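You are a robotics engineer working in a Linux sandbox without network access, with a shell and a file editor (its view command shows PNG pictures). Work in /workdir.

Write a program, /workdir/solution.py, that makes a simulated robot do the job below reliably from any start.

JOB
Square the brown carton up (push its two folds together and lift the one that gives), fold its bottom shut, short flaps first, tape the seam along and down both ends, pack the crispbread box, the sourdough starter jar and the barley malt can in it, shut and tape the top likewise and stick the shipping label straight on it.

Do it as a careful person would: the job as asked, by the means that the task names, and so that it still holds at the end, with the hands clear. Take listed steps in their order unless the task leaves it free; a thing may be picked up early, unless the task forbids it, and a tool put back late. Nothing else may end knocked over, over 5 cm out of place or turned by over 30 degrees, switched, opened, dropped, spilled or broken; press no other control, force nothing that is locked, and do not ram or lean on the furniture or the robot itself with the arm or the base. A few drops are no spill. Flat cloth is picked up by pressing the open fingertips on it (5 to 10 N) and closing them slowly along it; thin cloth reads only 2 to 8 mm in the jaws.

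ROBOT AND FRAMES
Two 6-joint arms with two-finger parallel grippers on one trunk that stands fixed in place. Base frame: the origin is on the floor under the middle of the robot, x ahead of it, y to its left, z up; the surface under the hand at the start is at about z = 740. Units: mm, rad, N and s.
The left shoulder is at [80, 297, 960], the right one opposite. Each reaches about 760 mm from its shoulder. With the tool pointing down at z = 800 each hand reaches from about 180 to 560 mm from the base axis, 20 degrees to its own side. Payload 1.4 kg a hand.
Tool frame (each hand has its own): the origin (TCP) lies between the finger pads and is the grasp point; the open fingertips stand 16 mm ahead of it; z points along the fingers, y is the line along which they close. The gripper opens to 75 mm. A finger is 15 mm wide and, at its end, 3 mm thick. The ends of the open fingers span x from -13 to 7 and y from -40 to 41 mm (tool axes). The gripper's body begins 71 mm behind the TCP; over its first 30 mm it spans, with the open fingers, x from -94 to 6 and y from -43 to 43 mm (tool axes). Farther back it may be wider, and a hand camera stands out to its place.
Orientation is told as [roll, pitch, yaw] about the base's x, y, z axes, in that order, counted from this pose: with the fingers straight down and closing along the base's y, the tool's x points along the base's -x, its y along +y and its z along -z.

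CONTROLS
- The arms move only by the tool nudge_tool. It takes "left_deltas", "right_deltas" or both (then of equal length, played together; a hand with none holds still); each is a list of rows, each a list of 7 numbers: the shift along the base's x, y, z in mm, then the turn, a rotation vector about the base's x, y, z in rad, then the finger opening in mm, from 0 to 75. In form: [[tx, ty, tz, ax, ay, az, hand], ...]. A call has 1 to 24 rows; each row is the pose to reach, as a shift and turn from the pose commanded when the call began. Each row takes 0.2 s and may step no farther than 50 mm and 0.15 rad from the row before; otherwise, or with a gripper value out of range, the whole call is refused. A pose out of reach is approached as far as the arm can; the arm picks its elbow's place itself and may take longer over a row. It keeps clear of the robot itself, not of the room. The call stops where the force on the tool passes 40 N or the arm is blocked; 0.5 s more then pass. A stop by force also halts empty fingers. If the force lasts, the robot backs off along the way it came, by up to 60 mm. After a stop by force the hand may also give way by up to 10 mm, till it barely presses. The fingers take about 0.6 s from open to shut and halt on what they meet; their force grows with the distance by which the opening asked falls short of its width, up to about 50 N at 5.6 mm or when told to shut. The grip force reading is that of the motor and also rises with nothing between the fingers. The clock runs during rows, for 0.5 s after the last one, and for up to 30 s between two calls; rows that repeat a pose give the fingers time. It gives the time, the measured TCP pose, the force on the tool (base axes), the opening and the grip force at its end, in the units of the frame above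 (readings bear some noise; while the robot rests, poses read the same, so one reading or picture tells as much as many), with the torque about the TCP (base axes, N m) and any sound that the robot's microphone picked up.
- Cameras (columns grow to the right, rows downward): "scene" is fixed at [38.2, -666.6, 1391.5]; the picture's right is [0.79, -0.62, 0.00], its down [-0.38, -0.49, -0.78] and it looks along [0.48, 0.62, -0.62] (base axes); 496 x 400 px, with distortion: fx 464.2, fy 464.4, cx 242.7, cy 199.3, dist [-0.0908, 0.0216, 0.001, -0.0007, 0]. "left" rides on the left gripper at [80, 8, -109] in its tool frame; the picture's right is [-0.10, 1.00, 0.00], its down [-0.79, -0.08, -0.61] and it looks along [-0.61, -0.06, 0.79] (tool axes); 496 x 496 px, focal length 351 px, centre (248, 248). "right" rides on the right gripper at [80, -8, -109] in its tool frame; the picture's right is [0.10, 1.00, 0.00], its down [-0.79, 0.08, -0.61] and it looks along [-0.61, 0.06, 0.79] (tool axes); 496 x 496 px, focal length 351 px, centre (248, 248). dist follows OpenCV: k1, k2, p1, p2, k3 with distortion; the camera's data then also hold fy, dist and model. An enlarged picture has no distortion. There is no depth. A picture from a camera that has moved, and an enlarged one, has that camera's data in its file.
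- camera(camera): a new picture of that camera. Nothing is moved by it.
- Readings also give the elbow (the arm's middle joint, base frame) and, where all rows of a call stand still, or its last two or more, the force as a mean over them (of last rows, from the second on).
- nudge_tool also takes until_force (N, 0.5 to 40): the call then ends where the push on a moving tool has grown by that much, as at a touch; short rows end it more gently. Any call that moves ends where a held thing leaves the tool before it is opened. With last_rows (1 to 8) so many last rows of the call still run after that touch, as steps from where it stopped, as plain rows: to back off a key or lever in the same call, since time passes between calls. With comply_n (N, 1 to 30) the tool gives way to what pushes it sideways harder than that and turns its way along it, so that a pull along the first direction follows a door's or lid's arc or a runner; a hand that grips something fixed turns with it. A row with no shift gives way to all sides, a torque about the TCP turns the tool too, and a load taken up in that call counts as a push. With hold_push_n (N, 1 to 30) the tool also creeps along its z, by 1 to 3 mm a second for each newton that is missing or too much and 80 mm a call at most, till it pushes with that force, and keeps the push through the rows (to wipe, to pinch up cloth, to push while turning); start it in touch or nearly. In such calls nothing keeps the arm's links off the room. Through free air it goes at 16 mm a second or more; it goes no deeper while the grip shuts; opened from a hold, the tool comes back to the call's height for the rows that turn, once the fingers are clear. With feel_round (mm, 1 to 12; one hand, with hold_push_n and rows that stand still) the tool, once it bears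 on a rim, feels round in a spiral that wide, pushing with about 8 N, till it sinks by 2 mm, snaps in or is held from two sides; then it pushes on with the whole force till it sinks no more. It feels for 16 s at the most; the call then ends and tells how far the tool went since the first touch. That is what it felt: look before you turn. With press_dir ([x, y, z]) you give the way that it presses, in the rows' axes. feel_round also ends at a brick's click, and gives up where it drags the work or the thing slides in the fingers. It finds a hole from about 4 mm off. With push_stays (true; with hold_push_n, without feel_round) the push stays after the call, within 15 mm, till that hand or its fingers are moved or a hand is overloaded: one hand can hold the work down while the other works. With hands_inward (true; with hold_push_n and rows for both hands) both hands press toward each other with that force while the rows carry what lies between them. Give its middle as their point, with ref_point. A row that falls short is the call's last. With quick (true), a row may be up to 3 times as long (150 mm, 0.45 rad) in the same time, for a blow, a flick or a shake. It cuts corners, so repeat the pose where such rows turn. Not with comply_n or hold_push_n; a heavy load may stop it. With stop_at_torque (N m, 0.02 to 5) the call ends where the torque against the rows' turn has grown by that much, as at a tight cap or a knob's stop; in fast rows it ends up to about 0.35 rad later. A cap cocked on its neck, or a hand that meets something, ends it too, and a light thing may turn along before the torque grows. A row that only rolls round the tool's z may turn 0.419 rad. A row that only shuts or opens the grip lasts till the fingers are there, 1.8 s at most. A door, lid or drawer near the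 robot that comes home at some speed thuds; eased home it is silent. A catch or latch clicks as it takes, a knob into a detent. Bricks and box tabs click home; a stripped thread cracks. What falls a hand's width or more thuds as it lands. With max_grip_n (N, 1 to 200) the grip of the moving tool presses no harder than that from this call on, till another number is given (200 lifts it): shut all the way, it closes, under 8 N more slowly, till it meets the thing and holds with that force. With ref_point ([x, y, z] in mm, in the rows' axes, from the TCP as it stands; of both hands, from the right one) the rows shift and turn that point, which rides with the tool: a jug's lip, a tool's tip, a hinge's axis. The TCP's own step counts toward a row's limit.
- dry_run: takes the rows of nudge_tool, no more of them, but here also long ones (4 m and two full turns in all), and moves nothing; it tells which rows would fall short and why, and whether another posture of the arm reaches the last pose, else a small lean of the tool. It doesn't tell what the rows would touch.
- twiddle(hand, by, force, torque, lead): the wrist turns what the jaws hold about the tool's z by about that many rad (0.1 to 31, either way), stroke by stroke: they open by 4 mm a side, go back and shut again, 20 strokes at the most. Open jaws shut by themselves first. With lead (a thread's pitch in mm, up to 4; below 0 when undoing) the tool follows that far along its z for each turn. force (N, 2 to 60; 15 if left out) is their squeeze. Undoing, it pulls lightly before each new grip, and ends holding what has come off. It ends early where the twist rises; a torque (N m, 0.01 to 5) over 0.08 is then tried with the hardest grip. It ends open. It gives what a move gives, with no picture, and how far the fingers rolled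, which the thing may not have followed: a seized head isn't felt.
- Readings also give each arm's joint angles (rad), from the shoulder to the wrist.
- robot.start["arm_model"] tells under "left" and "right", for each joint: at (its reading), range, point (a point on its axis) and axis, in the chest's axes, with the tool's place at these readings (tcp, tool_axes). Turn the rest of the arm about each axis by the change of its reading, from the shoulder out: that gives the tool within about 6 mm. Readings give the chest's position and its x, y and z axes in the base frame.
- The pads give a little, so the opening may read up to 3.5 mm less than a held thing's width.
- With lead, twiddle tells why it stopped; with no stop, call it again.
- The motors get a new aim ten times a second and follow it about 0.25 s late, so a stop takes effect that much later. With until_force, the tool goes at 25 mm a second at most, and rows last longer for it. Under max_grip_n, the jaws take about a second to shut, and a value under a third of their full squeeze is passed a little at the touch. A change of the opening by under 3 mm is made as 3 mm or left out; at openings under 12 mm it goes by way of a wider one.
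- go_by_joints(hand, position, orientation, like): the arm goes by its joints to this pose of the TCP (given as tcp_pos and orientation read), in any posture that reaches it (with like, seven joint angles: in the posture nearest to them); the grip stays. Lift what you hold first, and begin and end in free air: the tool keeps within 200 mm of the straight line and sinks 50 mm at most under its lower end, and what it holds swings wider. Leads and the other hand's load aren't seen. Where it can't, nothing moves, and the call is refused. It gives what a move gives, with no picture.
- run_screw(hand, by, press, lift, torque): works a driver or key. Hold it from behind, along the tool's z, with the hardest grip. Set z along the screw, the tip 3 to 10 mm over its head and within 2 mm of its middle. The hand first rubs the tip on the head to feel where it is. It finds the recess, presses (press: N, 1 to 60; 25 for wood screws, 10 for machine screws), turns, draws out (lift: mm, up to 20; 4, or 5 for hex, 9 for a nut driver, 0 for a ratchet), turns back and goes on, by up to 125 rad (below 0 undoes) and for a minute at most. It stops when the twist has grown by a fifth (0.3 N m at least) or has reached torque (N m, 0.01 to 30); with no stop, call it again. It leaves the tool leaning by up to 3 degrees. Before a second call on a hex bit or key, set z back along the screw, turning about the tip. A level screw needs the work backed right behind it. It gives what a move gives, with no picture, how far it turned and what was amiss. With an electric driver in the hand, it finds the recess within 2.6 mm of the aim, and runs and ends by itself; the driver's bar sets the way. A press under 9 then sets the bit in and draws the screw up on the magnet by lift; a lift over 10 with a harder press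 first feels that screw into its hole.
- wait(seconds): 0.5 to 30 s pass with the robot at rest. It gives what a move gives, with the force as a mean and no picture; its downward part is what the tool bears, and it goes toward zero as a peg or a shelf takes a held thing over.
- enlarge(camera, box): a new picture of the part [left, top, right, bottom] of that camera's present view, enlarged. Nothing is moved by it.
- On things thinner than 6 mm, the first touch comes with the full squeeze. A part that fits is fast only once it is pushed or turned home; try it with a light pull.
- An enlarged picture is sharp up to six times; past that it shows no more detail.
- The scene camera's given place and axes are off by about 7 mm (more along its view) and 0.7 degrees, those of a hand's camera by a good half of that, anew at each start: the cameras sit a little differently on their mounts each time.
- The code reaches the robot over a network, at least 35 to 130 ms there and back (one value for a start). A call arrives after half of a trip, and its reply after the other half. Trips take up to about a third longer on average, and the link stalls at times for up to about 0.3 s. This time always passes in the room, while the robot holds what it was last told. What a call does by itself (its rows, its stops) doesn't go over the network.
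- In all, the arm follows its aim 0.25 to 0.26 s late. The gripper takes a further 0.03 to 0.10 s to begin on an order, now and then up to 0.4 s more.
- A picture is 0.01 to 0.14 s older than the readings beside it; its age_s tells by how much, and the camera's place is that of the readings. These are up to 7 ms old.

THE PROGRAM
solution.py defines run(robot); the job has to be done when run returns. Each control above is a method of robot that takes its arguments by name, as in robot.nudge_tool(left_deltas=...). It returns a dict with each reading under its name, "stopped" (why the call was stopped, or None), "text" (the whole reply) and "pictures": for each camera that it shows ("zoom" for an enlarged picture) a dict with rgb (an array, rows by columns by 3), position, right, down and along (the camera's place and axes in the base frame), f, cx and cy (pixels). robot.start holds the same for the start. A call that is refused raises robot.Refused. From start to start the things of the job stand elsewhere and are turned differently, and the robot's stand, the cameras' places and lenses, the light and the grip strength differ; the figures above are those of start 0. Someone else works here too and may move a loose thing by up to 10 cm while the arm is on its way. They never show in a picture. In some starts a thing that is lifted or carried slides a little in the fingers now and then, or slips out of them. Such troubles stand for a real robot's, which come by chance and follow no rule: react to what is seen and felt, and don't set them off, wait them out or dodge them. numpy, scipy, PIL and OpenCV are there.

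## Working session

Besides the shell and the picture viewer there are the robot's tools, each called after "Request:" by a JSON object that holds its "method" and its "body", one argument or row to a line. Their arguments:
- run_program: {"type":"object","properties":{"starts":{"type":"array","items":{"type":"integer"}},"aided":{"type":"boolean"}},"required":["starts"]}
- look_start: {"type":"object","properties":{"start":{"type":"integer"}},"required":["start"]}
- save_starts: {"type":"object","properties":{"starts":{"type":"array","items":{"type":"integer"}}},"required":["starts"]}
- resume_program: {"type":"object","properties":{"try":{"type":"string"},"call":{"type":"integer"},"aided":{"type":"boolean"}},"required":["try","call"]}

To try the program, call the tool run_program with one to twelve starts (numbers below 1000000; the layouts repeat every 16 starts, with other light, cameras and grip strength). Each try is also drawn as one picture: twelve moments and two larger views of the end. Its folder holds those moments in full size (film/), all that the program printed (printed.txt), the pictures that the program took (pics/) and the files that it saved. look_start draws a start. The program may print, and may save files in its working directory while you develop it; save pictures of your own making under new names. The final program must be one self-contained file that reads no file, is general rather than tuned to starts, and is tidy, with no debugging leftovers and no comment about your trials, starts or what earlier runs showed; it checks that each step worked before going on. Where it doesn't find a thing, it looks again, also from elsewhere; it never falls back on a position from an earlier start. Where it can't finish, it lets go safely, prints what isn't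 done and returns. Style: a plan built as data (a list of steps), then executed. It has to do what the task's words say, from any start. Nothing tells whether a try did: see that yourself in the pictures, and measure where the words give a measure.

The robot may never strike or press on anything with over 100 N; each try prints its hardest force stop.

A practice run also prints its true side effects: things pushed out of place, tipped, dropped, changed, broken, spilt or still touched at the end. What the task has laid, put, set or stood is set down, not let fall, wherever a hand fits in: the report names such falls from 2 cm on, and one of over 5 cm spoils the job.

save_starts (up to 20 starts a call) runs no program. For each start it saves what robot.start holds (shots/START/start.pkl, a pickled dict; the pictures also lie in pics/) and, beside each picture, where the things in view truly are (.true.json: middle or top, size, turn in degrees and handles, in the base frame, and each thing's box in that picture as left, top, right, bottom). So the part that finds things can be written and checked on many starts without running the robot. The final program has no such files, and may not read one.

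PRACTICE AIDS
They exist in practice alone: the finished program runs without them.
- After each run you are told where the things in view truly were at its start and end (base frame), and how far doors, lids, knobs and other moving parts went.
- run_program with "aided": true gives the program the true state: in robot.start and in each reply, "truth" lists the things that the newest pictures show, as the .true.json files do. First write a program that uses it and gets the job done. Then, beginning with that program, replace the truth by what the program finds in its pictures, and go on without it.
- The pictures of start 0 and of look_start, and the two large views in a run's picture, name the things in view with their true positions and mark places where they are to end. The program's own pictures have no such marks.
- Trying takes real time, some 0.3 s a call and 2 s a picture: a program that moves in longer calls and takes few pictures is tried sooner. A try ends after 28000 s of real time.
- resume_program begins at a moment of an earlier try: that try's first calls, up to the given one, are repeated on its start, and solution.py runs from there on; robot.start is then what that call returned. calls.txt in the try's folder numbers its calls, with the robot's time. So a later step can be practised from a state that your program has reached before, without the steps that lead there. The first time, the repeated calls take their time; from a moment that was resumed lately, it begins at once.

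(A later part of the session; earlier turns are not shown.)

Request:
{"method": "run_program", "body": {
  "starts": [5,6],
  "aided": true
}}

```text
start 5: the program ran to its end; ended at 1064 s after 584 calls; force stops 0; side effects: pk rye broken; pk carton is still touched; picture: runs/088_start5/film.png
truly, at the start (base frame, mm): brown carton middle [413.0, 90.0, 742.0], turned -86.0 degrees; crispbread box middle [372.0, 318.0, 773.0], turned 81.0 degrees; brown carton inside top [368.0, 87.0, 818.0], turned -86.0 degrees; sourdough starter jar middle [368.0, -205.0, 776.0], turned 147.0 degrees; barley malt can middle [381.0, -303.0, 775.0], turned 63.0 degrees; shipping label middle [495.0, 415.0, 815.0], turned -67.0 degrees; brown carton back bottom flap middle [336.0, -66.0, 751.0], turned to 0.0 degrees (shut 90.0, open 0.0); brown carton right bottom flap middle [343.0, -101.0, 744.0], turned to -0.0 degrees (shut 90.0, open 0.0); brown carton back wall middle [425.0, -59.0, 751.0], turned to 178.0 degrees (shut 90.0, open 0.0); brown carton right wall middle [427.0, -94.0, 744.0], turned to 2.0 degrees (shut 90.0, open 0.0); brown carton left bottom flap middle [326.0, 119.0, 748.0], turned to 0.0 degrees (shut 90.0, open 0.0); brown carton right top flap middle [512.0, -88.0, 744.0], turned to -0.0 degrees (shut 90.0, open 0.0); brown carton back top flap middle [513.0, -52.0, 751.0], turned to 0.0 degrees (shut 90.0, open 0.0); brown carton front bottom flap middle [324.0, 83.0, 742.0], turned to 0.0 degrees (shut 90.0, open 0.0); brown carton left wall middle [410.0, 125.0, 748.0], turned to 2.0 degrees (shut 90.0, open 0.0); brown carton left top flap middle [495.0, 132.0, 748.0], turned to 0.0 degrees (shut 90.0, open 0.0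)
truly, at the end (base frame, mm): brown carton middle [234.0, -61.0, 792.0], turned 48.0 degrees; crispbread box middle [295.0, -116.0, 777.0], turned -43.0 degrees; sourdough starter jar middle [327.0, -31.0, 783.0], turned -162.0 degrees; barley malt can middle [392.0, -303.0, 775.0], turned 60.0 degrees; shipping label middle [495.0, 415.0, 815.0], turned -67.0 degrees; brown carton front top flap middle [257.0, -81.0, 866.0], turned to 53.2 degrees (shut 90.0, open 0.0); brown carton left top flap middle [244.0, -164.0, 837.0], turned to 94.1 degrees (shut 90.0, open 0.0); brown carton right top flap middle [344.0, -55.0, 840.0], turned to 88.8 degrees (shut 90.0, open 0.0); brown carton back top flap middle [330.0, -138.0, 867.0], turned to 52.8 degrees (shut 90.0, open 0.0); brown carton left wall middle [220.0, -193.0, 793.0], turned to 87.5 degrees (shut 90.0, open 0.0); brown carton right wall middle [368.0, -26.0, 793.0], turned to 87.5 degrees (shut 90.0, open 0.0); brown carton back wall middle [353.0, -158.0, 793.0], turned to 92.5 degrees (shut 90.0, open 0.0); brown carton right bottom flap middle [344.0, -56.0, 746.0], turned to 89.7 degrees (shut 90.0, open 0.0); red tape gun middle [610.0, -272.0, 769.0], turned -10.0 degrees
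truly, parts that move: brown carton back bottom flap turns from 90 (shut) to 0 (open) degrees: 0 at the start, -1.5 to 90.5 on the way, 89.8 at the end; brown carton right bottom flap turns from 90 (shut) to 0 (open) degrees: -0 at the start, -0 to 172 on the way, 89.7 at the end; brown carton back wall turns from 90 (shut) to 0 (open) degrees: 178 at the start, 56.1 to 178 on the way, 92.5 at the end; brown carton right wall turns from 90 (shut) to 0 (open) degrees: 2 at the start, 2 to 123.9 on the way, 87.5 at the end; brown carton left bottom flap turns from 90 (shut) to 0 (open) degrees: 0 at the start, 0 to 172 on the way, 91.8 at the end; brown carton right top flap turns from 90 (shut) to 0 (open) degrees: -0 at the start, -1.2 to 108.4 on the way, 88.8 at the end; brown carton back top flap turns from 90 (shut) to 0 (open) degrees: 0 at the start, -1.2 to 90.3 on the way, 52.8 at the end; brown carton front bottom flap turns from 90 (shut) to 0 (open) degrees: 0 at the start, -1.5 to 90.5 on the way, 89.8 at the end

start 6: the program ran to its end; ended at 792 s after 482 calls; force stops 0; side effects: none; picture: runs/088_start6/film.png
truly, at the start (base frame, mm): brown carton middle [466.0, -57.0, 742.0], turned -73.0 degrees; crispbread box middle [521.0, 134.0, 773.0], turned 13.0 degrees; brown carton inside top [423.0, -70.0, 818.0], turned -73.0 degrees; sourdough starter jar middle [394.0, -393.0, 776.0], turned -170.0 degrees; barley malt can middle [493.0, -347.0, 775.0], turned -90.0 degrees; shipping label middle [527.0, 293.0, 815.0], turned -90.0 degrees; brown carton back bottom flap middle [426.0, -226.0, 751.0], turned to 0.0 degrees (shut 90.0, open 0.0); brown carton left bottom flap middle [374.0, -49.0, 748.0], turned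 to 0.0 degrees (shut 90.0, open 0.0); brown carton front bottom flap middle [381.0, -83.0, 742.0], turned to 0.0 degrees (shut 90.0, open 0.0); brown carton back wall middle [511.0, -200.0, 751.0], turned to 178.0 degrees (shut 90.0, open 0.0); brown carton right wall middle [521.0, -234.0, 744.0], turned to 2.0 degrees (shut 90.0, open 0.0); brown carton left wall middle [455.0, -23.0, 748.0], turned to 2.0 degrees (shut 90.0, open 0.0); brown carton left top flap middle [536.0, 2.0, 748.0], turned to 0.0 degrees (shut 90.0, open 0.0); brown carton back top flap middle [595.0, -173.0, 751.0], turned to 0.0 degrees (shut 90.0, open 0.0); brown carton right top flap middle [602.0, -208.0, 744.0], turned to -0.0 degrees (shut 90.0, open 0.0); brown carton front top flap middle [551.0, -30.0, 742.0], turned to 0.0 degrees (shut 90.0, open 0.0)
truly, at the end (base frame, mm): brown carton middle [409.0, 100.0, 792.0], turned 30.0 degrees; crispbread box middle [416.0, 271.0, 773.0], turned -4.0 degrees; sourdough starter jar middle [495.0, 109.0, 783.0], turned -126.0 degrees; shipping label middle [527.0, 293.0, 815.0], turned -90.0 degrees; bakery door lever middle [239.0, 486.0, 1021.0], turned to -0.0 degrees (shut 0.0, open 40.0); brown carton front top flap middle [409.0, 100.0, 881.0], turned to 0.0 degrees (shut 90.0, open 0.0); brown carton left top flap middle [354.0, -21.0, 877.0], turned to 0.9 degrees (shut 90.0, open 0.0); brown carton right top flap middle [548.0, 91.0, 877.0], turned to -1.4 degrees (shut 90.0, open 0.0); brown carton back top flap middle [492.0, -31.0, 881.0], turned to -1.4 degrees (shut 90.0, open 0.0); label feeder middle [553.0, 293.0, 777.0], turned -90.0 degrees; brown carton left wall middle [354.0, -21.0, 792.0], turned to 87.4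 degrees (shut 90.0, open 0.0); brown carton right wall middle [548.0, 91.0, 792.0], turned to 87.4 degrees (shut 90.0, open 0.0); brown carton back wall middle [492.0, -30.0, 792.0], turned to 92.6 degrees (shut 90.0, open 0.0); brown carton left bottom flap middle [386.0, -1.0, 747.0], turned to 92.7 degrees (shut 90.0, open 0.0); bakery door middle [-50.0, 486.0, 999.0], turned to 0.0 degrees (shut 0.0, open 100.0); brown carton back bottom flap middle [473.0, 3.0, 742.0], turned to 90.2 degrees (shut 90.0, open 0.0)
truly, parts that move: brown carton back bottom flap turns from 90 (shut) to 0 (open) degrees: 0 at the start, -8 to 90.5 on the way, 90.2 at the end; brown carton left bottom flap turns from 90 (shut) to 0 (open) degrees: 0 at the start, 0 to 172 on the way, 92.7 at the end; brown carton front bottom flap turns from 90 (shut) to 0 (open) degrees: 0 at the start, -9.7 to 90.5 on the way, 90.3 at the end; brown carton back wall turns from 90 (shut) to 0 (open) degrees: 178 at the start, 60.1 to 178 on the way, 92.6 at the end; brown carton right wall turns from 90 (shut) to 0 (open) degrees: 2 at the start, 2 to 119.9 on the way, 87.4 at the end; brown carton left wall turns from 90 (shut) to 0 (open) degrees: 2 at the start, 2 to 119.9 on the way, 87.4 at the end; brown carton left top flap turns from 90 (shut) to 0 (open) degrees: 0 at the start, 0 to 1.4 on the way, 0.9 at the end; brown carton back top flap turns from 90 (shut) to 0 (open) degrees: 0 at the start, -1.4 to 4.4 on the way, -1.4 at the end
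```

```bash
cd /workdir; W=200 dev/sum 088_start5 | cut -c1-200 | sed -n '/^==4/,$p'
```

```text
==4 c128 t219 r339 stand the carton bottom up
[133] carton [453 73 818] yaw -87 err [-0 1 -0] 0.4deg fold 84  m=0.96 moved 0
[140] carton [443 0 865] yaw -84 err [0 2 -0] 0.0deg fold 84  m=0.87 moved 11
==5 c140 t248 r385 fold the short bottom flaps
[145] carton [442 -0 865] yaw -84 err [-0 2 -0] 0.2deg fold 84  m=0.90 moved 1
[153] carton [440 1 865] yaw -86 err [0 2 -0] 0.0deg fold 87 lb=103 rb=103 m=0.89 moved 3
==6 c153 t272 r424 fold the long bottom flaps
[158] carton [440 1 865] yaw -86 err [0 2 -0] 0.1deg fold 87 lb=103 rb=103 m=0.96 moved 0
[164] carton [451 34 865] yaw -147 err [-1 2 -0] 0.2deg fold 87 lb=98 rb=98 m=0.96 moved 1
[169] carton [451 34 865] yaw -147 err [-1 2 -0] 0.0deg fold 87 lb=98 rb=98 m=0.95 moved 0
[184] carton [449 33 865] yaw -149 err [0 2 -0] 0.0deg fold 87 bb=53 fb=51 lb=96 rb=95 m=0.91 moved 2
==7 c184 t326 r513 fetch the tape gun for the bottom
[189] tape gun [611 -267 769] yaw -10 | err [1 0 0] yaw -10 m=0.71 moved 1
[195] in right tape gun [612 -266 795] yaw -9 | err [-0 2 1] yaw -10 tilt 1 my grip at [-103 -18 2] change [2 0 -0] [-0 0 -0] m=0.67 doubt [1 1 0] gap 21.8
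[203] in right tape gun [485 -139 1076] yaw 0 | err [1 0 0] yaw 0 tilt 90 my tilt 90 grip at [-102 -18 2] change [0 0 0] [0 0 0] m=0.85 doubt [1 1 0] gap 21.8
==8 c209 t367 r601 tape the bottom
[213] carton [449 32 865] yaw -149 err [-0 1 -0] 0.0deg fold 87 bb=53 fb=51 lb=96 rb=95 m=0.89 moved 1
[215] in left tape gun [634 140 1101] yaw -140 | err [0 1 -0] yaw -143 tilt 89 my tilt 88 grip at [-49 -18 2] change [-0 -0 -0] [-0 -1 0] m=0.85 doubt [1 0 0] gap 21.8
  [221] >> heard: rip
  [222] >> heard: rip
  [224] >> heard: rip
  [225] >> heard: rip, rip
  [232] >> heard: rip, rip, rip
  [233] >> heard: rip
  [241] >> heard: rip
  [242] >> heard: snap
==9 c246 t442 r770 put the tape gun back after the bottom
[251] in left tape gun [487 -138 1068] yaw 1 | err [-0 0 -1] yaw 1 tilt 90 my tilt 90 grip at [-49 -18 0] change [-0 0 0] [-0 1 0] m=0.45 doubt [2 1 0] gap 21.8
[264] in right tape gun [609 -266 798] yaw -10 | err [-1 3 0] yaw -10 my tilt 0 grip at [-103 -18 2] change [0 0 -1] [-0 -0 0] m=0.65 doubt [1 1 0] gap 21.8
[272] tape gun [613 -269 769] yaw -10 | err [2 0 0] yaw -10 m=0.77 moved 3
==10 c272 t485 r848 check the tape on the bottom
[276] carton [449 33 865] yaw -150 err [0 2 -0] 0.2deg fold 87 bb=90 fb=90 lb=96 rb=95 m=0.85 moved 1
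==11 c276 t489 r857 stand the carton upright
[281] carton [449 31 865] yaw -150 err [-0 0 -0] 0.2deg fold 87 bb=90 fb=90 lb=96 rb=95 m=0.92 moved 2
[288] carton [423 -0 792] yaw 0 err [0 2 0] 0.4deg fold 87 bb=90 fb=90 lb=96 rb=95? m=0.94 moved 31
==12 c288 t518 r906 pack the jar
[293] carton [422 -0 792] yaw 0 err [0 1 0] 0.2deg fold 87 bb=90 fb=90 lb=96 rb=95 m=0.87 moved 1
[299] carton [454 36 792] yaw 32 err [-1 1 0] 0.3deg fold 87 bb=90 fb=90 lb=95 rb=95? m=0.92 moved 5
[304] sourdough starter jar [292 -281 776] yaw -65 | err [-0 0 0] yaw 66 m=0.80 moved 1
[313] carton [454 36 792] yaw 32 err [-1 0 0] 0.3deg fold 87 bb=90 fb=90 lb=95? rb=95 m=0.94 moved 1
==13 c319 t580 r994 pack the can
[323] barley malt can [382 -300 775] yaw -0 | err [1 2 0] yaw 63 m=0.89 moved 0
[330] carton [451 40 792] yaw 32 err [-0 0 0] 0.1deg fold 87 bb=90 fb=90 lb=94? rb=90 m=0.94 moved 5
TROUBLE 13 Trouble('the barley malt can does not go down') set_down:1458 < pack:2193
== recover after call 332
[344] barley malt can [384 -299 775] yaw -0 | err [2 1 0] yaw 63 m=0.90 moved 1
[349] carton [452 41 792] yaw 32 err [-0 1 0] 0.2deg fold 87 bb=90 fb=90 lb=93 rb=90? m=0.89 moved 1
==13 c349 t634 r1087 pack the can
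[354] barley malt can [384 -299 775] yaw -0 | err [2 1 0] yaw 63 m=0.89 moved 0
[363] carton [452 41 792] yaw 32 err [-1 1 0] 0.2deg fold 87 bb=90 fb=90 lb=93? rb=90 m=0.94 moved 1
TROUBLE 13 Trouble('the barley malt can does not go in') pack:2190
== recover after call 364
[377] barley malt can [380 -300 775] yaw -0 | err [1 2 0] yaw 63 m=0.92 moved 4
[382] carton [452 41 792] yaw 32 err [-0 1 0] 0.1deg fold 87 bb=90 fb=90 lb=93 rb=90? m=0.89 moved 1
==13 c382 t695 r1188 pack the can
[387] barley malt can [380 -300 775] yaw -0 | err [1 2 0] yaw 63 m=0.90 moved 0
  [392] >> stopped in row 5 (right hand): the held thing left the tool; the commanded pose is now the measured one
TROUBLE 13 Trouble('stopped in row 5 (right hand): the held thing left the tool') run:472 < run_stages:2513 < lift:1235 < pack:2180
== recover after call 392
[401] carton [452 41 792] yaw 32 err [-0 1 0] 0.1deg fold 87 bb=90 fb=90 lb=93 rb=90? m=0.88 moved 0
==13 c401 t726 r1226 pack the can
==14 c401 t726 r1226 pack the crispbread
[405] crispbread box [319 371 773] yaw 14 | err [-2 3 0] yaw 15 m=0.65 moved 2
  [409] >> heard: crack
[414] carton [452 41 792] yaw 32 err [-0 1 0] 0.3deg fold 87 bb=90 fb=90 lb=93 rb=90? m=0.87 moved 0
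==15 c420 t765 r1286 fold the top flaps
[425] carton [452 41 792] yaw 32 err [-1 0 0] 0.1deg fold 87 bb=90? fb=90? lb=92 rb=90 m=0.91 moved 1
[457] carton [450 42 792] yaw 33 err [-0 1 0] 0.0deg fold 87 bb=90 bt=53 fb=90 ft=50 lb=92 lt=94 rb=90? rt=89 m=0.92 moved 2
==16 c457 t833 r1419 fetch the tape gun for the top
[462] tape gun [613 -268 769] yaw -10 | err [2 2 0] yaw -10 m=0.65 moved 1
[470] in right tape gun [611 -266 792] yaw -10 | err [-0 2 1] yaw -10 tilt 1 my tilt 1 grip at [-100 -18 2] change [1 0 -0] [-0 1 -0] m=0.64 doubt [1 1 0] gap 21.8
[478] in right tape gun [484 -140 1077] yaw 1 | err [0 -2 0] yaw 0 tilt 90 my tilt 90 grip at [-99 -18 0] change [1 -0 -0] [0 1 0] m=0.82 doubt [1 1 0] gap 21.8
==17 c486 t879 r1505 tape the top
[490] carton [450 41 792] yaw 33 err [-0 0 0] 0.1deg fold 87 bb=90 bt=53 fb=90 ft=50 lb=92 lt=94 rb=90? rt=89 m=0.89 moved 1
[492] in left tape gun [637 163 1034] yaw -114 | err [-0 -1 1] yaw -116 tilt 87 my tilt 87 grip at [-43 -18 4] change [-0 0 -3] [-0 -1 0] m=0.79 doubt [1 0 0] gap 21.8
  [498] >> heard: rip
  [499] >> heard: rip
  [509] >> heard: snap
TROUBLE 17 Trouble('the roller does not come over the near edge') finish:2079 < tape:2114
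== recover after call 523
[532] carton NOT FOUND; expected carton [450 41 792] yaw 33 err [157 151 0] 15.1deg fold 88 bb=90 bt=53 fb=90 ft=53 lb=92? lt=94 rb=90 rt=89
==16 c532 t961 r1733 fetch the tape gun for the top
[540] in left tape gun [494 -139 1075] yaw 9 | err [0 0 -0] yaw 10 tilt 94 my tilt 94 grip at [-43 -18 3] change [0 -0 -5] [0 8 0] m=0.46 doubt [2 2 0] gap 21.8
[552] in right tape gun [608 -267 797] yaw -10 | err [-1 3 0] yaw -10 tilt 1 my tilt 1 grip at [-104 -18 -0] change [0 0 -2] [0 0 0] m=0.62 doubt [1 1 0] gap 21.8
[560] tape gun [611 -270 769] yaw -10 | err [1 1 0] yaw -10 m=0.72 moved 5
TROUBLE 16 Trouble('the carton is too near the robot') approach:1582 < bring_round:1798 < fetch_gun:2030
== recover after call 560
[568] carton [293 -108 792] yaw 48 err [-0 0 -0] 0.3deg fold 88 bb=90? bt=53 fb=90 ft=53 lb=92 lt=94 rb=90 rt=89 m=0.78 moved 0
==16 c568 t1038 r1941 fetch the tape gun for the top
TROUBLE 16 Trouble('the carton is too near the robot') approach:1582 < bring_round:1798 < fetch_gun:2030
== recover after call 568
[576] carton [293 -108 792] yaw 48 err [-0 1 -0] 0.3deg fold 88 bb=90? bt=53 fb=90 ft=53 lb=92 lt=94 rb=90 rt=89 m=0.80 moved 0
==16 c576 t1051 r1972 fetch the tape gun for the top
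TROUBLE 16 Trouble('the carton is too near the robot') approach:1582 < bring_round:1798 < fetch_gun:2030
== recover after call 576
[584] carton [292 -109 792] yaw 48 err [-0 0 -0] 0.3deg fold 88 bb=90? bt=53 fb=90 ft=53 lb=92 lt=94 rb=90 rt=89 m=0.79 moved 0
==16 c584 t1063 r2000 fetch the tape gun for the top
TROUBLE 16 Trouble('the carton is too near the robot') approach:1582 < bring_round:1798 < fetch_gun:2030
==99 c584 t1063 r2000 END FAILED
```

```bash
cd /workdir; W=200 dev/sum 088_start6 | cut -c1-200 | sed -n '/^==1 /,$p' | grep -v "heard: rip"; grep -h "   tape" runs/088_start*/log.txt
```

```text
==1 c29 t32 r70 clear a place for the carton
[32] barley malt can [490 -347 775] yaw 0 | err [-2 0 0] yaw -90 m=0.77 moved 0
[43] barley malt can [387 -518 775] yaw -40 | err [-2 0 0] yaw -130 m=0.77 moved 4
[46] crispbread box [521 135 773] yaw 12 | err [0 1 0] yaw 13 m=0.99 moved 1
[56] crispbread box [416 272 773] yaw -1 | err [0 1 0] yaw -4 m=0.53 moved 3
==2 c56 t86 r137 lay the carton ready
[61] carton [487 -128 746] yaw -73 err [-0 -0 -0] 0.6deg fold 2  m=0.98 moved 1
[66] carton [487 -128 746] yaw -73 err [-0 0 -0] 0.9deg fold 2  m=0.97 moved 1
[75] carton [453 -73 746] yaw -90 err [0 -0 -0] 0.5deg fold 2  m=0.93 moved 5
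==3 c75 t118 r186 square the carton up
[80] carton [453 -73 746] yaw -89 err [0 -0 -0] 0.4deg fold 2  m=0.95 moved 0
[94] carton [452 -25 817] yaw -89 err [0 -0 -0] 0.3deg fold 82  m=0.91 moved 20
==4 c94 t161 r255 stand the carton bottom up
[99] carton [452 -24 817] yaw -88 err [0 0 -0] 0.0deg fold 82  m=0.89 moved 1
[106] carton [436 0 865] yaw -81 err [0 0 -0] 0.5deg fold 65  m=0.78 moved 18
==5 c106 t189 r299 fold the short bottom flaps
[111] carton [435 1 865] yaw -81 err [-0 1 -0] 0.2deg fold 65  m=0.91 moved 1
TROUBLE 5 Trouble('the fingers have not pinched the short flap against its wall') crease:1849 < fold_short_flaps:1858
== recover after call 115
[122] carton NOT FOUND; expected carton [435 1 865] yaw -81 err [-7 5 -0] 56.1deg fold 61 bb=-5 fb=-5 lb=10 rb=11
==5 c122 t218 r353 fold the short bottom flaps
[127] carton [442 -4 865] yaw -26 err [-0 0 -0] 0.7deg fold 61 bb=-5 fb=-5 lb=10 rb=11 m=0.83 moved 1
  !! left room -1.07 q 0.36 1.37 0.24 1.94 0.72 -1.53
  !! right room -0.29 q 1.05 0.63 1.51 1.17 2.48 2.35
TROUBLE 5 Trouble('the left hand cannot reach [518.  50. 888.]') rows_for:427 < rows_for:2412 < run:451 < run_stages:2513 < bring_round:1799 < fold_short_flaps:1856
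== recover after call 127
[135] carton [444 -3 865] yaw -25 err [0 0 -0] 0.1deg fold 61 bb=-5 fb=-5 lb=10 rb=11 m=0.77 moved 1
==5 c135 t244 r388 fold the short bottom flaps
[140] carton [443 -4 865] yaw -26 err [0 0 -0] 0.5deg fold 61 bb=-5 fb=-5 lb=10 rb=11 m=0.75 moved 1
[146] carton [466 23 865] yaw -89 err [1 0 -0] 0.8deg fold 80 bb=-5 lb=10 rb=11 m=0.72 moved 28
[151] carton [465 23 865] yaw -88 err [0 0 -0] 0.3deg fold 80 bb=-5 lb=10 rb=11 m=0.89 moved 1
[159] carton [462 32 865] yaw -92 err [0 0 -0] 0.5deg fold 87 bb=-5 fb=-4 lb=103 rb=103 m=0.97 moved 9
==6 c159 t294 r468 fold the long bottom flaps
[164] carton [463 31 865] yaw -92 err [0 -0 -0] 0.7deg fold 87 bb=-5 fb=-4 lb=103 rb=103 m=0.97 moved 1
[170] carton [453 33 865] yaw -147 err [-0 1 -0] 0.2deg fold 88 bb=-5 lb=95 rb=95 m=0.89 moved 3
[175] carton [452 33 865] yaw -147 err [-0 1 -0] 0.3deg fold 88 bb=-5 lb=95 rb=95 m=0.97 moved 0
[190] carton [451 27 865] yaw -150 err [0 2 -0] 0.3deg fold 87 bb=53 fb=50 lb=95 rb=94 m=0.93 moved 6
==7 c190 t348 r564 fetch the tape gun for the bottom
[195] tape gun [607 -491 769] yaw 15 | err [-1 1 0] yaw 15 m=0.75 moved 2
[200] in right tape gun [603 -492 787] yaw 14 | err [-3 0 -1] yaw 15 tilt 1 my tilt 3 grip at [-103 -18 3] change [4 0 3] [0 2 0] m=0.83 doubt [1 1 0] gap 21.8
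[208] in right tape gun [485 -137 1071] yaw 1 | err [0 1 -0] yaw -1 tilt 90 my tilt 90 grip at [-105 -18 3] change [-1 -0 0] [-0 0 -0] m=0.81 doubt [1 1 0] gap 21.8
==8 c215 t391 r652 tape the bottom
[219] carton [451 26 865] yaw -151 err [0 1 -0] 0.4deg fold 87 bb=53 fb=50 lb=95 rb=94 m=0.90 moved 1
[221] in left tape gun [640 128 1104] yaw -136 | err [3 -1 -1] yaw -135 tilt 88 my tilt 88 grip at [-49 -18 -1] change [-1 0 3] [0 -1 0] m=0.86 doubt [2 1 0] gap 21.8
  [251] >> heard: snap
==9 c255 t467 r817 put the tape gun back after the bottom
[260] in left tape gun [494 -139 1061] yaw -0 | err [-0 -3 -0] yaw -1 tilt 89 my tilt 89 grip at [-57 -18 -1] change [8 0 2] [0 -0 -0] m=0.65 doubt [1 1 0] gap 21.8
[272] in right tape gun [604 -490 786] yaw 15 | err [-2 3 -3] yaw 15 tilt 3 my tilt 5 grip at [-104 -18 7] change [6 0 11] [-0 4 0] m=0.76 doubt [1 1 0] gap 21.8
[280] tape gun [599 -489 769] yaw 14 | err [-0 0 0] yaw 15 m=0.71 moved 6
==10 c280 t511 r906 check the tape on the bottom
[284] carton [450 27 865] yaw -151 err [0 0 -0] 0.7deg fold 87 bb=90 fb=90 lb=95 rb=94 m=0.90 moved 0
==11 c284 t516 r914 stand the carton upright
[289] carton [451 25 865] yaw -150 err [0 -0 -0] 0.3deg fold 87 bb=90 fb=90 lb=95 rb=94? m=0.91 moved 1
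[296] carton [460 -2 792] yaw -0 err [0 0 0] 0.6deg fold 87 bb=90 fb=90 lb=95 rb=94? m=0.93 moved 25
==12 c296 t544 r963 pack the jar
[301] carton [460 -2 792] yaw 0 err [0 -0 0] 0.2deg fold 87 bb=90 fb=90 lb=95 rb=94? m=0.97 moved 0
[307] carton [450 32 792] yaw 30 err [0 0 0] 0.2deg fold 87 bb=90 fb=90 lb=94 rb=94? m=0.93 moved 2
[312] sourdough starter jar [392 -393 776] yaw -15 | err [-1 0 0] yaw -170 m=0.65 moved 3
[319] carton [451 32 792] yaw 29 err [0 -0 0] 0.4deg fold 87 bb=90 fb=90 lb=94 rb=94? m=0.86 moved 0
==13 c325 t603 r1048 pack the can
[329] barley malt can [390 -518 775] yaw -10 | err [0 0 0] yaw -130 m=0.88 moved 3
[336] carton [449 38 792] yaw 29 err [0 0 0] 0.6deg fold 87 bb=90 fb=90 lb=93 rb=94? m=0.91 moved 6
==14 c342 t637 r1107 pack the crispbread
[346] crispbread box NOT FOUND; expected crispbread box [416 272 773] yaw -1 | err [0 1 0] yaw -4
[350] crispbread box [418 272 773] yaw -4 | err [2 1 0] yaw -4 m=0.51 moved 2
[353] crispbread box NOT FOUND; expected crispbread box [418 272 773] yaw -4 | err [2 1 0] yaw -4
[357] crispbread box [418 270 773] yaw -3 | err [2 -0 0] yaw -4 m=0.45 moved 2
[360] crispbread box NOT FOUND; expected crispbread box [418 270 773] yaw -3 | err [2 -0 0] yaw -4
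[364] crispbread box [418 273 773] yaw -4 | err [2 2 0] yaw -4 m=0.52 moved 2
[367] crispbread box NOT FOUND; expected crispbread box [418 273 773] yaw -4 | err [2 2 0] yaw -4
[371] crispbread box [419 273 773] yaw -4 | err [3 2 0] yaw -4 m=0.51 moved 0
TROUBLE 14 Trouble('the crispbread box does not stay put') take:1437 < pack:2179
== recover after call 371
[379] carton [451 35 792] yaw 29 err [1 1 0] 0.4deg fold 87 bb=90 fb=90 lb=93 rb=94? m=0.87 moved 4
==14 c379 t678 r1174 pack the crispbread
[383] crispbread box NOT FOUND; expected crispbread box [419 273 773] yaw -4 | err [3 2 0] yaw -4
[387] crispbread box [419 272 773] yaw -4 | err [3 1 0] yaw -4 m=0.52 moved 0
[390] crispbread box NOT FOUND; expected crispbread box [419 272 773] yaw -4 | err [3 1 0] yaw -4
[394] crispbread box [419 271 773] yaw -2 | err [3 0 0] yaw -4 m=0.52 moved 2
[397] crispbread box NOT FOUND; expected crispbread box [419 271 773] yaw -2 | err [3 0 0] yaw -4
[401] crispbread box [419 272 773] yaw -4 | err [3 1 0] yaw -4 m=0.52 moved 2
[404] crispbread box NOT FOUND; expected crispbread box [419 272 773] yaw -4 | err [3 1 0] yaw -4
[408] crispbread box [420 271 773] yaw -3 | err [4 0 0] yaw -4 m=0.59 moved 1
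TROUBLE 14 Trouble('the crispbread box does not stay put') take:1437 < pack:2179
== recover after call 408
[416] carton [452 36 792] yaw 29 err [1 1 0] 0.4deg fold 87 bb=90 fb=90 lb=93 rb=90? m=0.88 moved 0
==14 c416 t719 r1238 pack the crispbread
[420] crispbread box NOT FOUND; expected crispbread box [420 271 773] yaw -3 | err [4 0 0] yaw -4
[424] crispbread box [420 272 773] yaw -4 | err [4 1 0] yaw -4 m=0.52 moved 1
[427] crispbread box NOT FOUND; expected crispbread box [420 272 773] yaw -4 | err [4 1 0] yaw -4
[431] crispbread box [420 271 773] yaw -3 | err [4 0 0] yaw -4 m=0.65 moved 0
[434] crispbread box NOT FOUND; expected crispbread box [420 271 773] yaw -3 | err [4 0 0] yaw -4
[438] crispbread box [420 271 773] yaw -3 | err [4 0 0] yaw -4 m=0.60 moved 0
[441] crispbread box NOT FOUND; expected crispbread box [420 271 773] yaw -3 | err [4 0 0] yaw -4
[445] crispbread box [420 271 773] yaw -3 | err [4 0 0] yaw -4 m=0.53 moved 1
TROUBLE 14 Trouble('the crispbread box does not stay put') take:1437 < pack:2179
== recover after call 445
[453] carton [452 36 792] yaw 29 err [1 1 0] 0.4deg fold 87 bb=90 fb=90 lb=93 rb=90? m=0.87 moved 0
==14 c453 t759 r1304 pack the crispbread
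[457] crispbread box NOT FOUND; expected crispbread box [420 271 773] yaw -3 | err [4 0 0] yaw -4
[461] crispbread box [421 271 773] yaw -3 | err [5 0 0] yaw -4 m=0.55 moved 1
[464] crispbread box NOT FOUND; expected crispbread box [421 271 773] yaw -3 | err [5 0 0] yaw -4
[468] crispbread box [420 271 773] yaw -3 | err [4 0 0] yaw -4 m=0.74 moved 1
[471] crispbread box NOT FOUND; expected crispbread box [420 271 773] yaw -3 | err [4 0 0] yaw -4
[475] crispbread box [421 271 773] yaw -3 | err [5 0 0] yaw -4 m=0.64 moved 1
[478] crispbread box NOT FOUND; expected crispbread box [421 271 773] yaw -3 | err [5 0 0] yaw -4
[482] crispbread box [421 271 773] yaw -3 | err [5 0 0] yaw -4 m=0.62 moved 0
TROUBLE 14 Trouble('the crispbread box does not stay put') take:1437 < pack:2179
==99 c482 t791 r1364 END FAILED
   tape gun [612.6 -266.3 769.0] yaw -10.2 m=0.75
   tape on left [ 25  25 100 100 100 100 100 100 100 100  95  26  38  40]
   tape on right [  0  75 100 100 100 100 100 100 100 100 100  44  21  21]
   tape on scene [ 81  89  90  86  88  92  96  99 100 100 100 100 100 100]
   tape off left [32 34 37 35 36 31 27 29 25 22 20 10 23 45]
   tape off right [23 31 33 33 33 30 27 26 22 21 18  3  6  6]
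   tape off scene [12 30 30 30 30 30 26 23 22 19 15 19 19 19]
   tape gun [605.0 -492.2 769.0] yaw 15.2 m=0.78
   tape on left [  0  25 100 100 100 100 100 100 100 100  78  16  24  27]
   tape on right [  0  75 100 100 100 100 100 100 100 100 100  60  37  38]
   tape on scene [100 100 100 100  68   0 100 100 100  75   0   0   0   0]
   tape off left [23 27 31 30 30 26 24 24 21 19 15  7 17 33]
   tape off right [30 32 36 36 36 35 31 32 29 27 24  7  9 10]
   tape off scene [25 28 33 13 13 14 18 28 17 11  4  4  8  5]
```

```bash
cd /workdir; cat src/60_goods.py; sed -n '/== step 12 after/,/== step 14 after/p' runs/088_start5/log.txt | cut -c1-170 | grep -v "^Could"| head -70
```

```text
# ---------------------------------------------------------------- taking and setting down

HOVER = 45.0


def backed_off(pose, distance=HOVER):
    return pose.shifted(-distance * pose.R[:, 2])


def hand_for(thing):
    return 'left' if thing.pose.p[1] > 0 else 'right'


def grips_on(thing, leans):
    """Tool poses, in the thing's axes, that take it by its top."""
    yaws, shifts = (range(0, 360, 20), (0,)) if thing.round_one else ((0, 180), (0, -22))
    return [Pose(shift * heading(yaw) + (thing.high[2] - 20) * Z, down(yaw, lean))
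            for lean in leans for yaw in yaws for shift in shifts]


def grip_ease(bench, hand, thing, grip):
    pose = thing.pose * grip
    return bench.ease([{hand: Way(pose, 75)}, {hand: Way(backed_off(pose), 75)}], without=[thing.name])


def take(bench, hand, thing, grip, gap=75.0):
    """Closes the hand on a thing, after a last look from just above it. Where someone has moved it, it has a new home."""
    arms, expected = bench.arms, thing.pose
    for _ in range(4):
        bench.go({hand: Way(backed_off(thing.pose * grip), gap)})
        seen = bench.look(thing, [hand])
        moved, thing = (seen.pose * grip).gap_to(backed_off(arms.aim(hand), -HOVER)), seen
        if moved[0] < 12 and moved[1] < 0.15:
            break
    else:
        raise Trouble(f'the {thing.name} does not stay put')
    if grip_ease(bench, hand, thing, grip) < -8 and thing.name != GUN.name:
        raise Trouble(f'there is no room for the fingers at the {thing.name}')
    pose = thing.pose * grip
    arms.run({hand: Way(backed_off(pose, HOVER - 12), pace=12)}, {hand: Way(pose, pace=10, rest=1)})
    arms.settle(hand)
    arms.grip([hand], 0, thing.width)
    if not bench.grips(hand, thing):
        raise Trouble(f'the fingers have missed the {thing.name}')
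    if thing.name != GUN.name or thing.pose.gap_to(expected)[0] > 20:
        bench.homes[thing.name] = thing.pose
    bench.hold(hand, thing, arms.pose(hand).inv() * thing.pose)


def set_down(bench, hand, pose, gap=75.0, away=None):
    """Lowers what the hand holds from just above that pose, opens the fingers and draws them away."""
    arms, thing = bench.arms, bench.held[hand]
    tool = pose * thing.pose.inv()
    arms.run({hand: Way(tool.shifted(9 * Z), pace=8)},
             {hand: Way(tool, force=-(1.5 + thing.weight) * Z, at=thing.pose.p, pace=4, rest=2)})
    if arms.tip(hand)[2] > arms.aim(hand)(TIP)[2] + 25:
        raise Trouble(f'the {thing.name} does not go down')
    bench.check_grip(hand)
    bench.release(hand, pose)
    arms.run({hand: Way(tool, gap)})
    arms.grip([hand], gap)
    arms.run({hand: Way(backed_off(tool, HOVER + 10) if away is None else tool.shifted(away), pace=12)})


def carry_to(bench, hand, pose):
    """Sets what the hand holds down at that pose on the table."""
    thing = bench.held[hand]
    bench.go({hand: pose.shifted(22 * Z) * thing.pose.inv()}, pace=25)
    set_down(bench, hand, pose)
    bench.look((thing.kind.moved(pose) if pose.R[2, 2] > 0.9 else thing.moved(pose)), [hand])


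def move_aside(bench, thing, spot):
    """Stands a good upright on that spot."""
    hand = hand_for(thing)
    yaws = range(0, 360, 40) if thing.round_one or not thing.upright else bearing(spot - FOOT[hand]) + vec(0, 180)
    goals = [lying(*level(spot, TABLE - thing.low[2]), yaw) for yaw in yaws]
    grips = grips_on(thing, (5, 20) if thing.upright else (42, 52, 62))
    grips = sorted(grips, key=lambda grip: -min(25.0, grip_ease(bench, hand, thing, grip)))[:8]
    grip, goal = max(itertools.product(grips, goals), key=lambda pair: min(
        grip_ease(bench, hand, thing, pair[0]), grip_ease(bench, hand, thing.moved(pair[1]), pair[0]), 25.0)
        - 3 * pair[1].gap_to(thing.pose)[1])
    take(bench, hand, thing, grip)
    bench.lift(hand, 22)
    carry_to(bench, hand, goal)


def clear_place(bench):
    """Chooses where to square the carton up, and moves the goods out of the way of that work."""
    def rehearsal(site):
        stages, carton, track = [], bench.carton, [bench.carton]
        while not lies_ready(carton, site):
            moves, cartons = flat_shift(carton, site)
            stages, carton, track = stages + moves, cartons[-1], track + cartons
        return stages + squaring(carton), track

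    def merit(site):
        stages, track = rehearsal(site)
        rim = np.vstack([carton.footprint() for carton in track[3:]] + [level(site, TABLE + 5)])
        free = [off_block(rim, 0, *bench.things[name].block()) for name in (GUN.name, FEEDER.name)]
        free.append(bench.ease(stages, without=['carton'] + [good.name for good in GOODS]) + 10)
        return min(*free, 20.0) - 0.02 * abs(site[1] + 30)

    bench.flat_site = max((bench.site + y * Y for y in range(-110, 51, 20)), key=merit)
    stages, track = rehearsal(bench.flat_site)
    stages.append({'right': Way(bench.homes[GUN.name] * GUN_GRIP['right'], 50)})
    balls = np.vstack([np.column_stack([way.pose(on_tool[:, :3]), on_tool[:, 3]]) for stage in stages
                       for hand, way in stage.items() for on_tool in [hand_balls(hand, 40)]])
    swept = [carton.block() for carton in track] + [block(Pose(bench.site), (-200, -220, 0), (200, 260, 200))]

    def freedom(thing, spots):
        others = [other.block() for name, other in bench.things.items() if name not in (thing.name, 'carton')]
        middles, radii = spots[:, None] + thing.balls[:, :3] @ thing.pose.R.T, thing.balls[:, 3]
        return np.min([off_balls(middles, radii, balls[:, :3], balls[:, 3])]
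                      + [off_block(middles, radii, *part) for part in swept], 0), \
            np.min([off_block(middles, radii, *part) for part in others], 0)

    for good in sorted(GOODS, key=lambda good: -abs(bench.things[good.name].pose.p[1])):
        thing = bench.things[good.name]
        hand, now = hand_for(thing), freedom(thing, thing.pose.p[None])[0][0]
        if now > 15:
            continue
        spots = np.array([(x, y, thing.pose.p[2]) for x in np.arange(bench.edge + thing.high[0] + 15, 540, 10)
                          for y in np.arange(bench.ends[0] + 25, bench.ends[1] - 20, 10) if y * SIDE[hand] > 0])
        work, neighbours = freedom(thing.moved(Pose(thing.pose.p)), spots)
        merits = np.minimum(np.minimum(work, 45), neighbours - 5) - 0.03 * np.linalg.norm(spots - thing.pose.p, axis=1)
        if work[np.argmax(merits)] > now + 10:
            move_aside(bench, thing, spots[np.argmax(merits)])
== step 12 after call 288 clock 518.1 real 906 pack the jar
[289]  l tip=[405.6 77.5 956.7] e=[0.0 0.5 0.6] eR=[0.5 -0.2 -0.1] F=[5.1 -2.7 1.4] gap=0.0
[289]  r tip=[427.6 -116.3 938.2] e=[-1.2 -0.7 0.5] eR=[-0.6 -0.2 0.1] F=[5.6 0.8 0.5] gap=0.0
[293] see carton [422.9 -0.6 792.5] yaw 0.4 fold 87 flaps [[90, 90, 90, 90], [0, 0, 0, 0]] | err [0.1 1.8 0.5] 0.2deg fold 87 bb=90 fb=90 lb=96 rb=95 m=0.87 moved 1
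[294]  l tip=[389.2 128.8 812.6] e=[-0.7 -1.4 0.1] eR=[-0.2 -0.1 0.2] F=[2.8 -2.0 -2.3] gap=0.0
[294]  r tip=[512.2 -61.7 813.7] e=[2.0 0.6 1.2] eR=[0.2 -0.4 -0.0] F=[-8.4 -0.5 -0.2] gap=0.0
[299] see carton [454.6 36.8 792.5] yaw 32.3 fold 88 flaps [[90, 90, 90, 90], [0, 0, 0, 0]] | err [-1.0 1.5 0.5] 0.3deg fold 87 bb=90 fb=90 lb=95 rb=95? m=0.92 moved 5
[304] see sourdough starter jar [292.8 -281.7 776.0] yaw -65.0 | err [-0.2 0.3 0.0] yaw 66.0 tilt 0 m=0.80 moved 1
[305]  r tip=[295.9 -296.2 784.7] e=[-2.2 -2.6 -1.4] eR=[-0.4 0.4 -0.3] F=[0.4 1.4 2.5] gap=74.9
[306]  r tip=[301.6 -290.8 785.8] e=[3.2 2.6 -0.2] eR=[0.4 -0.2 0.3] F=[-0.3 0.1 -2.6] gap=74.9
[307]  r tip=[295.6 -294.7 784.9] e=[-2.7 -1.2 -1.2] eR=[-0.1 0.1 0.1] F=[3.7 1.7 -2.4] gap=74.9
[308]  r tip=[295.6 -294.8 785.4] e=[-2.6 -1.3 -0.8] eR=[-0.2 -0.2 -0.0] F=[3.7 2.0 0.2] gap=52.8
[309]  r tip=[300.3 -292.8 817.1] e=[1.9 0.7 0.9] eR=[0.1 -0.9 -0.1] F=[-0.1 0.6 -4.3] gap=52.8
[313] see carton [454.3 36.1 792.5] yaw 32.2 fold 88 flaps [[90, 90, 90, 90], [0, 0, 0, 0]] | err [-1.2 0.9 0.5] 0.3deg fold 87 bb=90 fb=90 lb=95? rb=95 m=0.94 moved 1
   held sourdough starter jar [501.1 73.1 977.1] yaw 32.7 | err [1.1 1.1 -2.9] yaw 164.0 tilt 14 my tilt 13
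[314]  r tip=[519.1 82.7 843.5] e=[-1.8 -1.4 0.3] eR=[-0.2 0.8 -0.1] F=[-0.2 0.4 0.5] gap=52.8
[315]  r tip=[509.9 111.2 793.5] e=[-4.3 -3.9 -4.2] eR=[-1.0 1.1 0.1] F=[1.1 0.6 5.6] gap=52.8
[316]  r tip=[508.8 110.4 790.9] e=[-5.3 -4.8 -6.8] eR=[-0.8 1.4 -0.0] F=[-2.4 -1.6 2.0] gap=61.9
[317]  r tip=[508.9 110.3 790.8] e=[-5.3 -4.9 -6.9] eR=[-0.8 1.4 -0.0] F=[-2.5 -1.5 0.7] gap=61.9
[318]  r tip=[516.4 116.2 860.5] e=[2.0 0.8 2.4] eR=[0.7 -0.2 0.0] F=[-0.1 1.3 -3.3] gap=61.9
[319]  r tip=[511.0 75.8 991.2] e=[-0.4 -2.2 -0.4] eR=[-0.3 0.2 -0.1] F=[6.0 4.7 1.2] gap=61.9
== step 13 after call 319 clock 580.6 real 994 pack the can
[320]  l tip=[271.8 276.2 984.5] e=[-2.7 1.5 -0.8] eR=[0.4 0.3 0.5] F=[2.9 0.2 1.3] gap=74.9
[323] see barley malt can [382.9 -300.4 775.0] yaw -0.0 | err [1.9 2.6 0.0] yaw 63.0 tilt 0 m=0.89 moved 0
[324]  r tip=[394.4 -301.3 781.4] e=[-0.4 -0.8 -1.5] eR=[-0.2 0.4 0.0] F=[-3.7 -0.8 1.3] gap=74.9
[325]  r tip=[394.9 -301.3 781.6] e=[0.1 -0.8 -1.4] eR=[-0.3 0.3 -0.1] F=[-3.3 -0.9 2.8] gap=50.6
[326]  r tip=[397.5 -301.6 813.6] e=[2.5 -1.1 0.4] eR=[-0.3 -0.6 -0.2] F=[0.2 -1.2 -5.4] gap=50.6
[330] see carton [451.7 40.9 792.5] yaw 32.0 fold 88 flaps [[90, 90, 90, 90], [0, 0, 0, 0]] | err [-0.9 0.6 0.5] 0.1deg fold 87 bb=90 fb=90 lb=94? rb=90 m=0.94 moved 5
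   held barley malt can [518.4 49.1 978.8] yaw 32.5 | err [1.4 2.1 -0.2] yaw 96.0 tilt 14 my tilt 14
[331]  r tip=[531.6 62.7 841.4] e=[-1.4 -0.8 2.0] eR=[0.0 0.5 -0.1] F=[0.1 -0.4 1.3] gap=50.6
[332]  r tip=[545.2 69.8 821.7] e=[24.0 9.5 30.7] eR=[3.4 -5.6 -1.6] F=[2.0 -0.4 12.5] gap=50.6
TROUBLE 13 Trouble('the barley malt can does not go down') set_down:1458 < pack:2193
[332]  true [452.5 40.3 792.0] ex[85 53  0] ey[  0   0 100] yaw 31.9 fold 87 bbf=90 fbf=90 lbf=94 rbf=90
== recover after call 332
[333]  l tip=[270.1 277.3 983.9] e=[-0.6 0.8 -0.2] eR=[0.3 0.0 0.5] F=[2.6 0.3 1.9] gap=74.9
[334]  l tip=[274.1 276.8 1023.9] e=[3.3 0.3 -0.3] eR=[0.3 -0.5 0.5] F=[-3.1 0.3 -4.0] gap=74.9
[335]  r tip=[546.9 68.5 825.3] e=[1.7 -1.3 3.7] eR=[0.1 -0.5 -0.4] F=[-1.3 -0.2 -3.9] gap=50.6
[336]  r tip=[548.2 69.2 922.1] e=[3.0 -0.7 0.4] eR=[0.3 -0.7 -0.5] F=[-0.3 0.4 -4.8] gap=50.6
[339]  r tip=[396.1 -300.5 784.6] e=[1.2 -0.1 3.1] eR=[0.2 -0.0 0.3] F=[-3.4 0.6 13.2] gap=50.6
[340]  r tip=[388.5 -300.1 775.5] e=[-6.2 0.2 -5.7] eR=[0.2 1.5 0.2] F=[1.0 -0.1 1.5] gap=74.6
[341]  r tip=[388.5 -300.2 775.4] e=[-6.2 0.1 -5.8] eR=[0.2 1.5 0.2] F=[-0.5 1.0 1.9] gap=74.6
[342]  r tip=[366.9 -300.7 826.0] e=[4.7 -0.7 0.1] eR=[0.2 -1.1 0.3] F=[4.2 0.8 -1.2] gap=74.6
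[344] see barley malt can [384.0 -299.5 775.0] yaw -0.0 | err [2.0 1.5 0.0] yaw 63.0 tilt 0 m=0.90 moved 1
[349] see carton [452.7 41.8 792.5] yaw 32.1 fold 87 flaps [[90, 90, 90, 90], [0, 0, 0, 0]] | err [-0.8 1.6 0.5] 0.2deg fold 87 bb=90 fb=90 lb=93 rb=90? m=0.89 moved 1
   recovered; held {} packed {'sourdough starter jar'}
== step 13 after call 349 clock 634.0 real 1087 pack the can
[354] see barley malt can [384.1 -299.2 775.0] yaw -0.0 | err [2.1 1.8 0.0] yaw 63.0 tilt 0 m=0.89 moved 0
[355]  r tip=[394.5 -300.3 782.1] e=[-1.5 -0.9 -0.8] eR=[-0.3 0.5 -0.6] F=[-4.0 -1.2 2.1] gap=74.6
[356]  r tip=[398.0 -298.3 783.3] e=[1.8 0.8 0.3] eR=[0.1 -0.3 0.3] F=[-3.1 2.5 1.7] gap=74.6
[357]  r tip=[395.1 -299.8 782.4] e=[-1.0 -0.5 -0.6] eR=[-0.2 -0.0 0.1] F=[2.9 0.1 -2.8] gap=74.6
[358]  r tip=[394.8 -301.1 782.1] e=[-1.2 -1.8 -0.9] eR=[-0.3 0.1 0.1] F=[3.6 1.1 0.0] gap=50.6
[359]  r tip=[400.3 -301.6 815.1] e=[4.0 -2.4 1.9] eR=[-0.3 -1.0 0.1] F=[0.4 0.6 -5.6] gap=50.6
[363] see carton [452.6 41.2 792.5] yaw 32.1 fold 87 flaps [[90, 90, 90, 90], [0, 0, 0, 0]] | err [-1.0 1.0 0.5] 0.2deg fold 87 bb=90 fb=90 lb=93? rb=90 m=0.94 moved 1
   held barley malt can [516.3 54.5 980.4] yaw 32.2 | err [1.3 1.5 -0.6] yaw 96.0 tilt 15 my tilt 14
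[364]  r tip=[539.3 70.4 858.7] e=[6.1 6.7 18.1] eR=[2.0 -1.6 -0.0] F=[-0.3 -0.6 7.5] gap=50.6
TROUBLE 13 Trouble('the barley malt can does not go in') pack:2190
[364]  true [453.5 40.3 792.0] ex[85 53  0] ey[  0   0 100] yaw 31.9 fold 87 bbf=90 fbf=90 lbf=93 rbf=90
== recover after call 364
[365]  l tip=[271.4 275.7 983.6] e=[-0.5 0.4 -0.3] eR=[0.2 0.1 0.3] F=[2.6 0.5 1.9] gap=74.9
[366]  l tip=[274.7 275.5 1023.3] e=[2.6 0.1 -0.6] eR=[0.2 -0.4 0.4] F=[-3.4 -0.2 -3.8] gap=74.9
[367]  r tip=[540.5 71.8 862.3] e=[0.5 1.0 3.4] eR=[0.4 -0.1 0.2] F=[-0.4 0.3 -2.9] gap=50.6
[368]  r tip=[544.3 75.1 966.5] e=[4.1 4.1 7.3] eR=[1.5 -1.2 0.1] F=[-8.1 -6.1 -4.2] gap=50.6
[372]  r tip=[391.1 -300.9 781.1] e=[-3.6 -1.6 -0.9] eR=[-0.4 0.5 -0.3] F=[-2.9 1.4 7.3] gap=50.6
[373]  r tip=[388.5 -301.1 776.9] e=[-6.0 -1.8 -4.9] eR=[-0.4 1.3 -0.2] F=[-0.4 1.4 0.5] gap=74.6
[374]  r tip=[388.5 -301.2 776.8] e=[-6.0 -1.9 -5.0] eR=[-0.4 1.3 -0.2] F=[-0.4 0.5 1.7] gap=74.6
[375]  r tip=[366.0 -301.8 828.5] e=[4.1 -2.6 2.2] eR=[-0.5 -1.1 -0.2] F=[4.6 -0.4 -1.3] gap=74.6
[377] see barley malt can [380.4 -300.8 775.0] yaw -0.0 | err [1.4 2.2 0.0] yaw 63.0 tilt 0 m=0.92 moved 4
[382] see carton [452.7 41.8 792.5] yaw 32.1 fold 87 flaps [[90, 90, 90, 90], [0, 0, 0, 0]] | err [-0.9 1.5 0.5] 0.1deg fold 87 bb=90 fb=90 lb=93 rb=90? m=0.89 moved 1
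   recovered; held {} packed {'sourdough starter jar'}
== step 13 after call 382 clock 695.5 real 1188 pack the can
```

```bash
cd /workdir; cat dev/see; rm -f tmp/a.png; dev/see 088_start6 346 350 056
```

```text
#!/usr/bin/env python3
"""see RUN n1 n2 ... : stack see sheets"""
import sys,glob,cv2,numpy as np,os
d=sorted(glob.glob('/workdir/runs/'+sys.argv[1]+'*'))[-1]; ims=[]
if os.path.exists('/workdir/tmp/a.png'): os.remove('/workdir/tmp/a.png')
for n in sys.argv[2:]:
    im=cv2.imread(f'{d}/see{int(n):03d}.jpg'); cv2.putText(im,n,(5,20),0,.7,(255,255,255),2); ims.append(im)
rows=[[]]
for im in ims:
    if sum(i.shape[1] for i in rows[-1])+im.shape[1]>1600: rows.append([])
    rows[-1].append(im)
rows=[np.hstack(r) for r in rows]; w=max(r.shape[1] for r in rows)
cv2.imwrite('/workdir/tmp/a.png',np.vstack([np.pad(r,((0,0),(0,w-r.shape[1]),(0,0))) for r in rows]))
```

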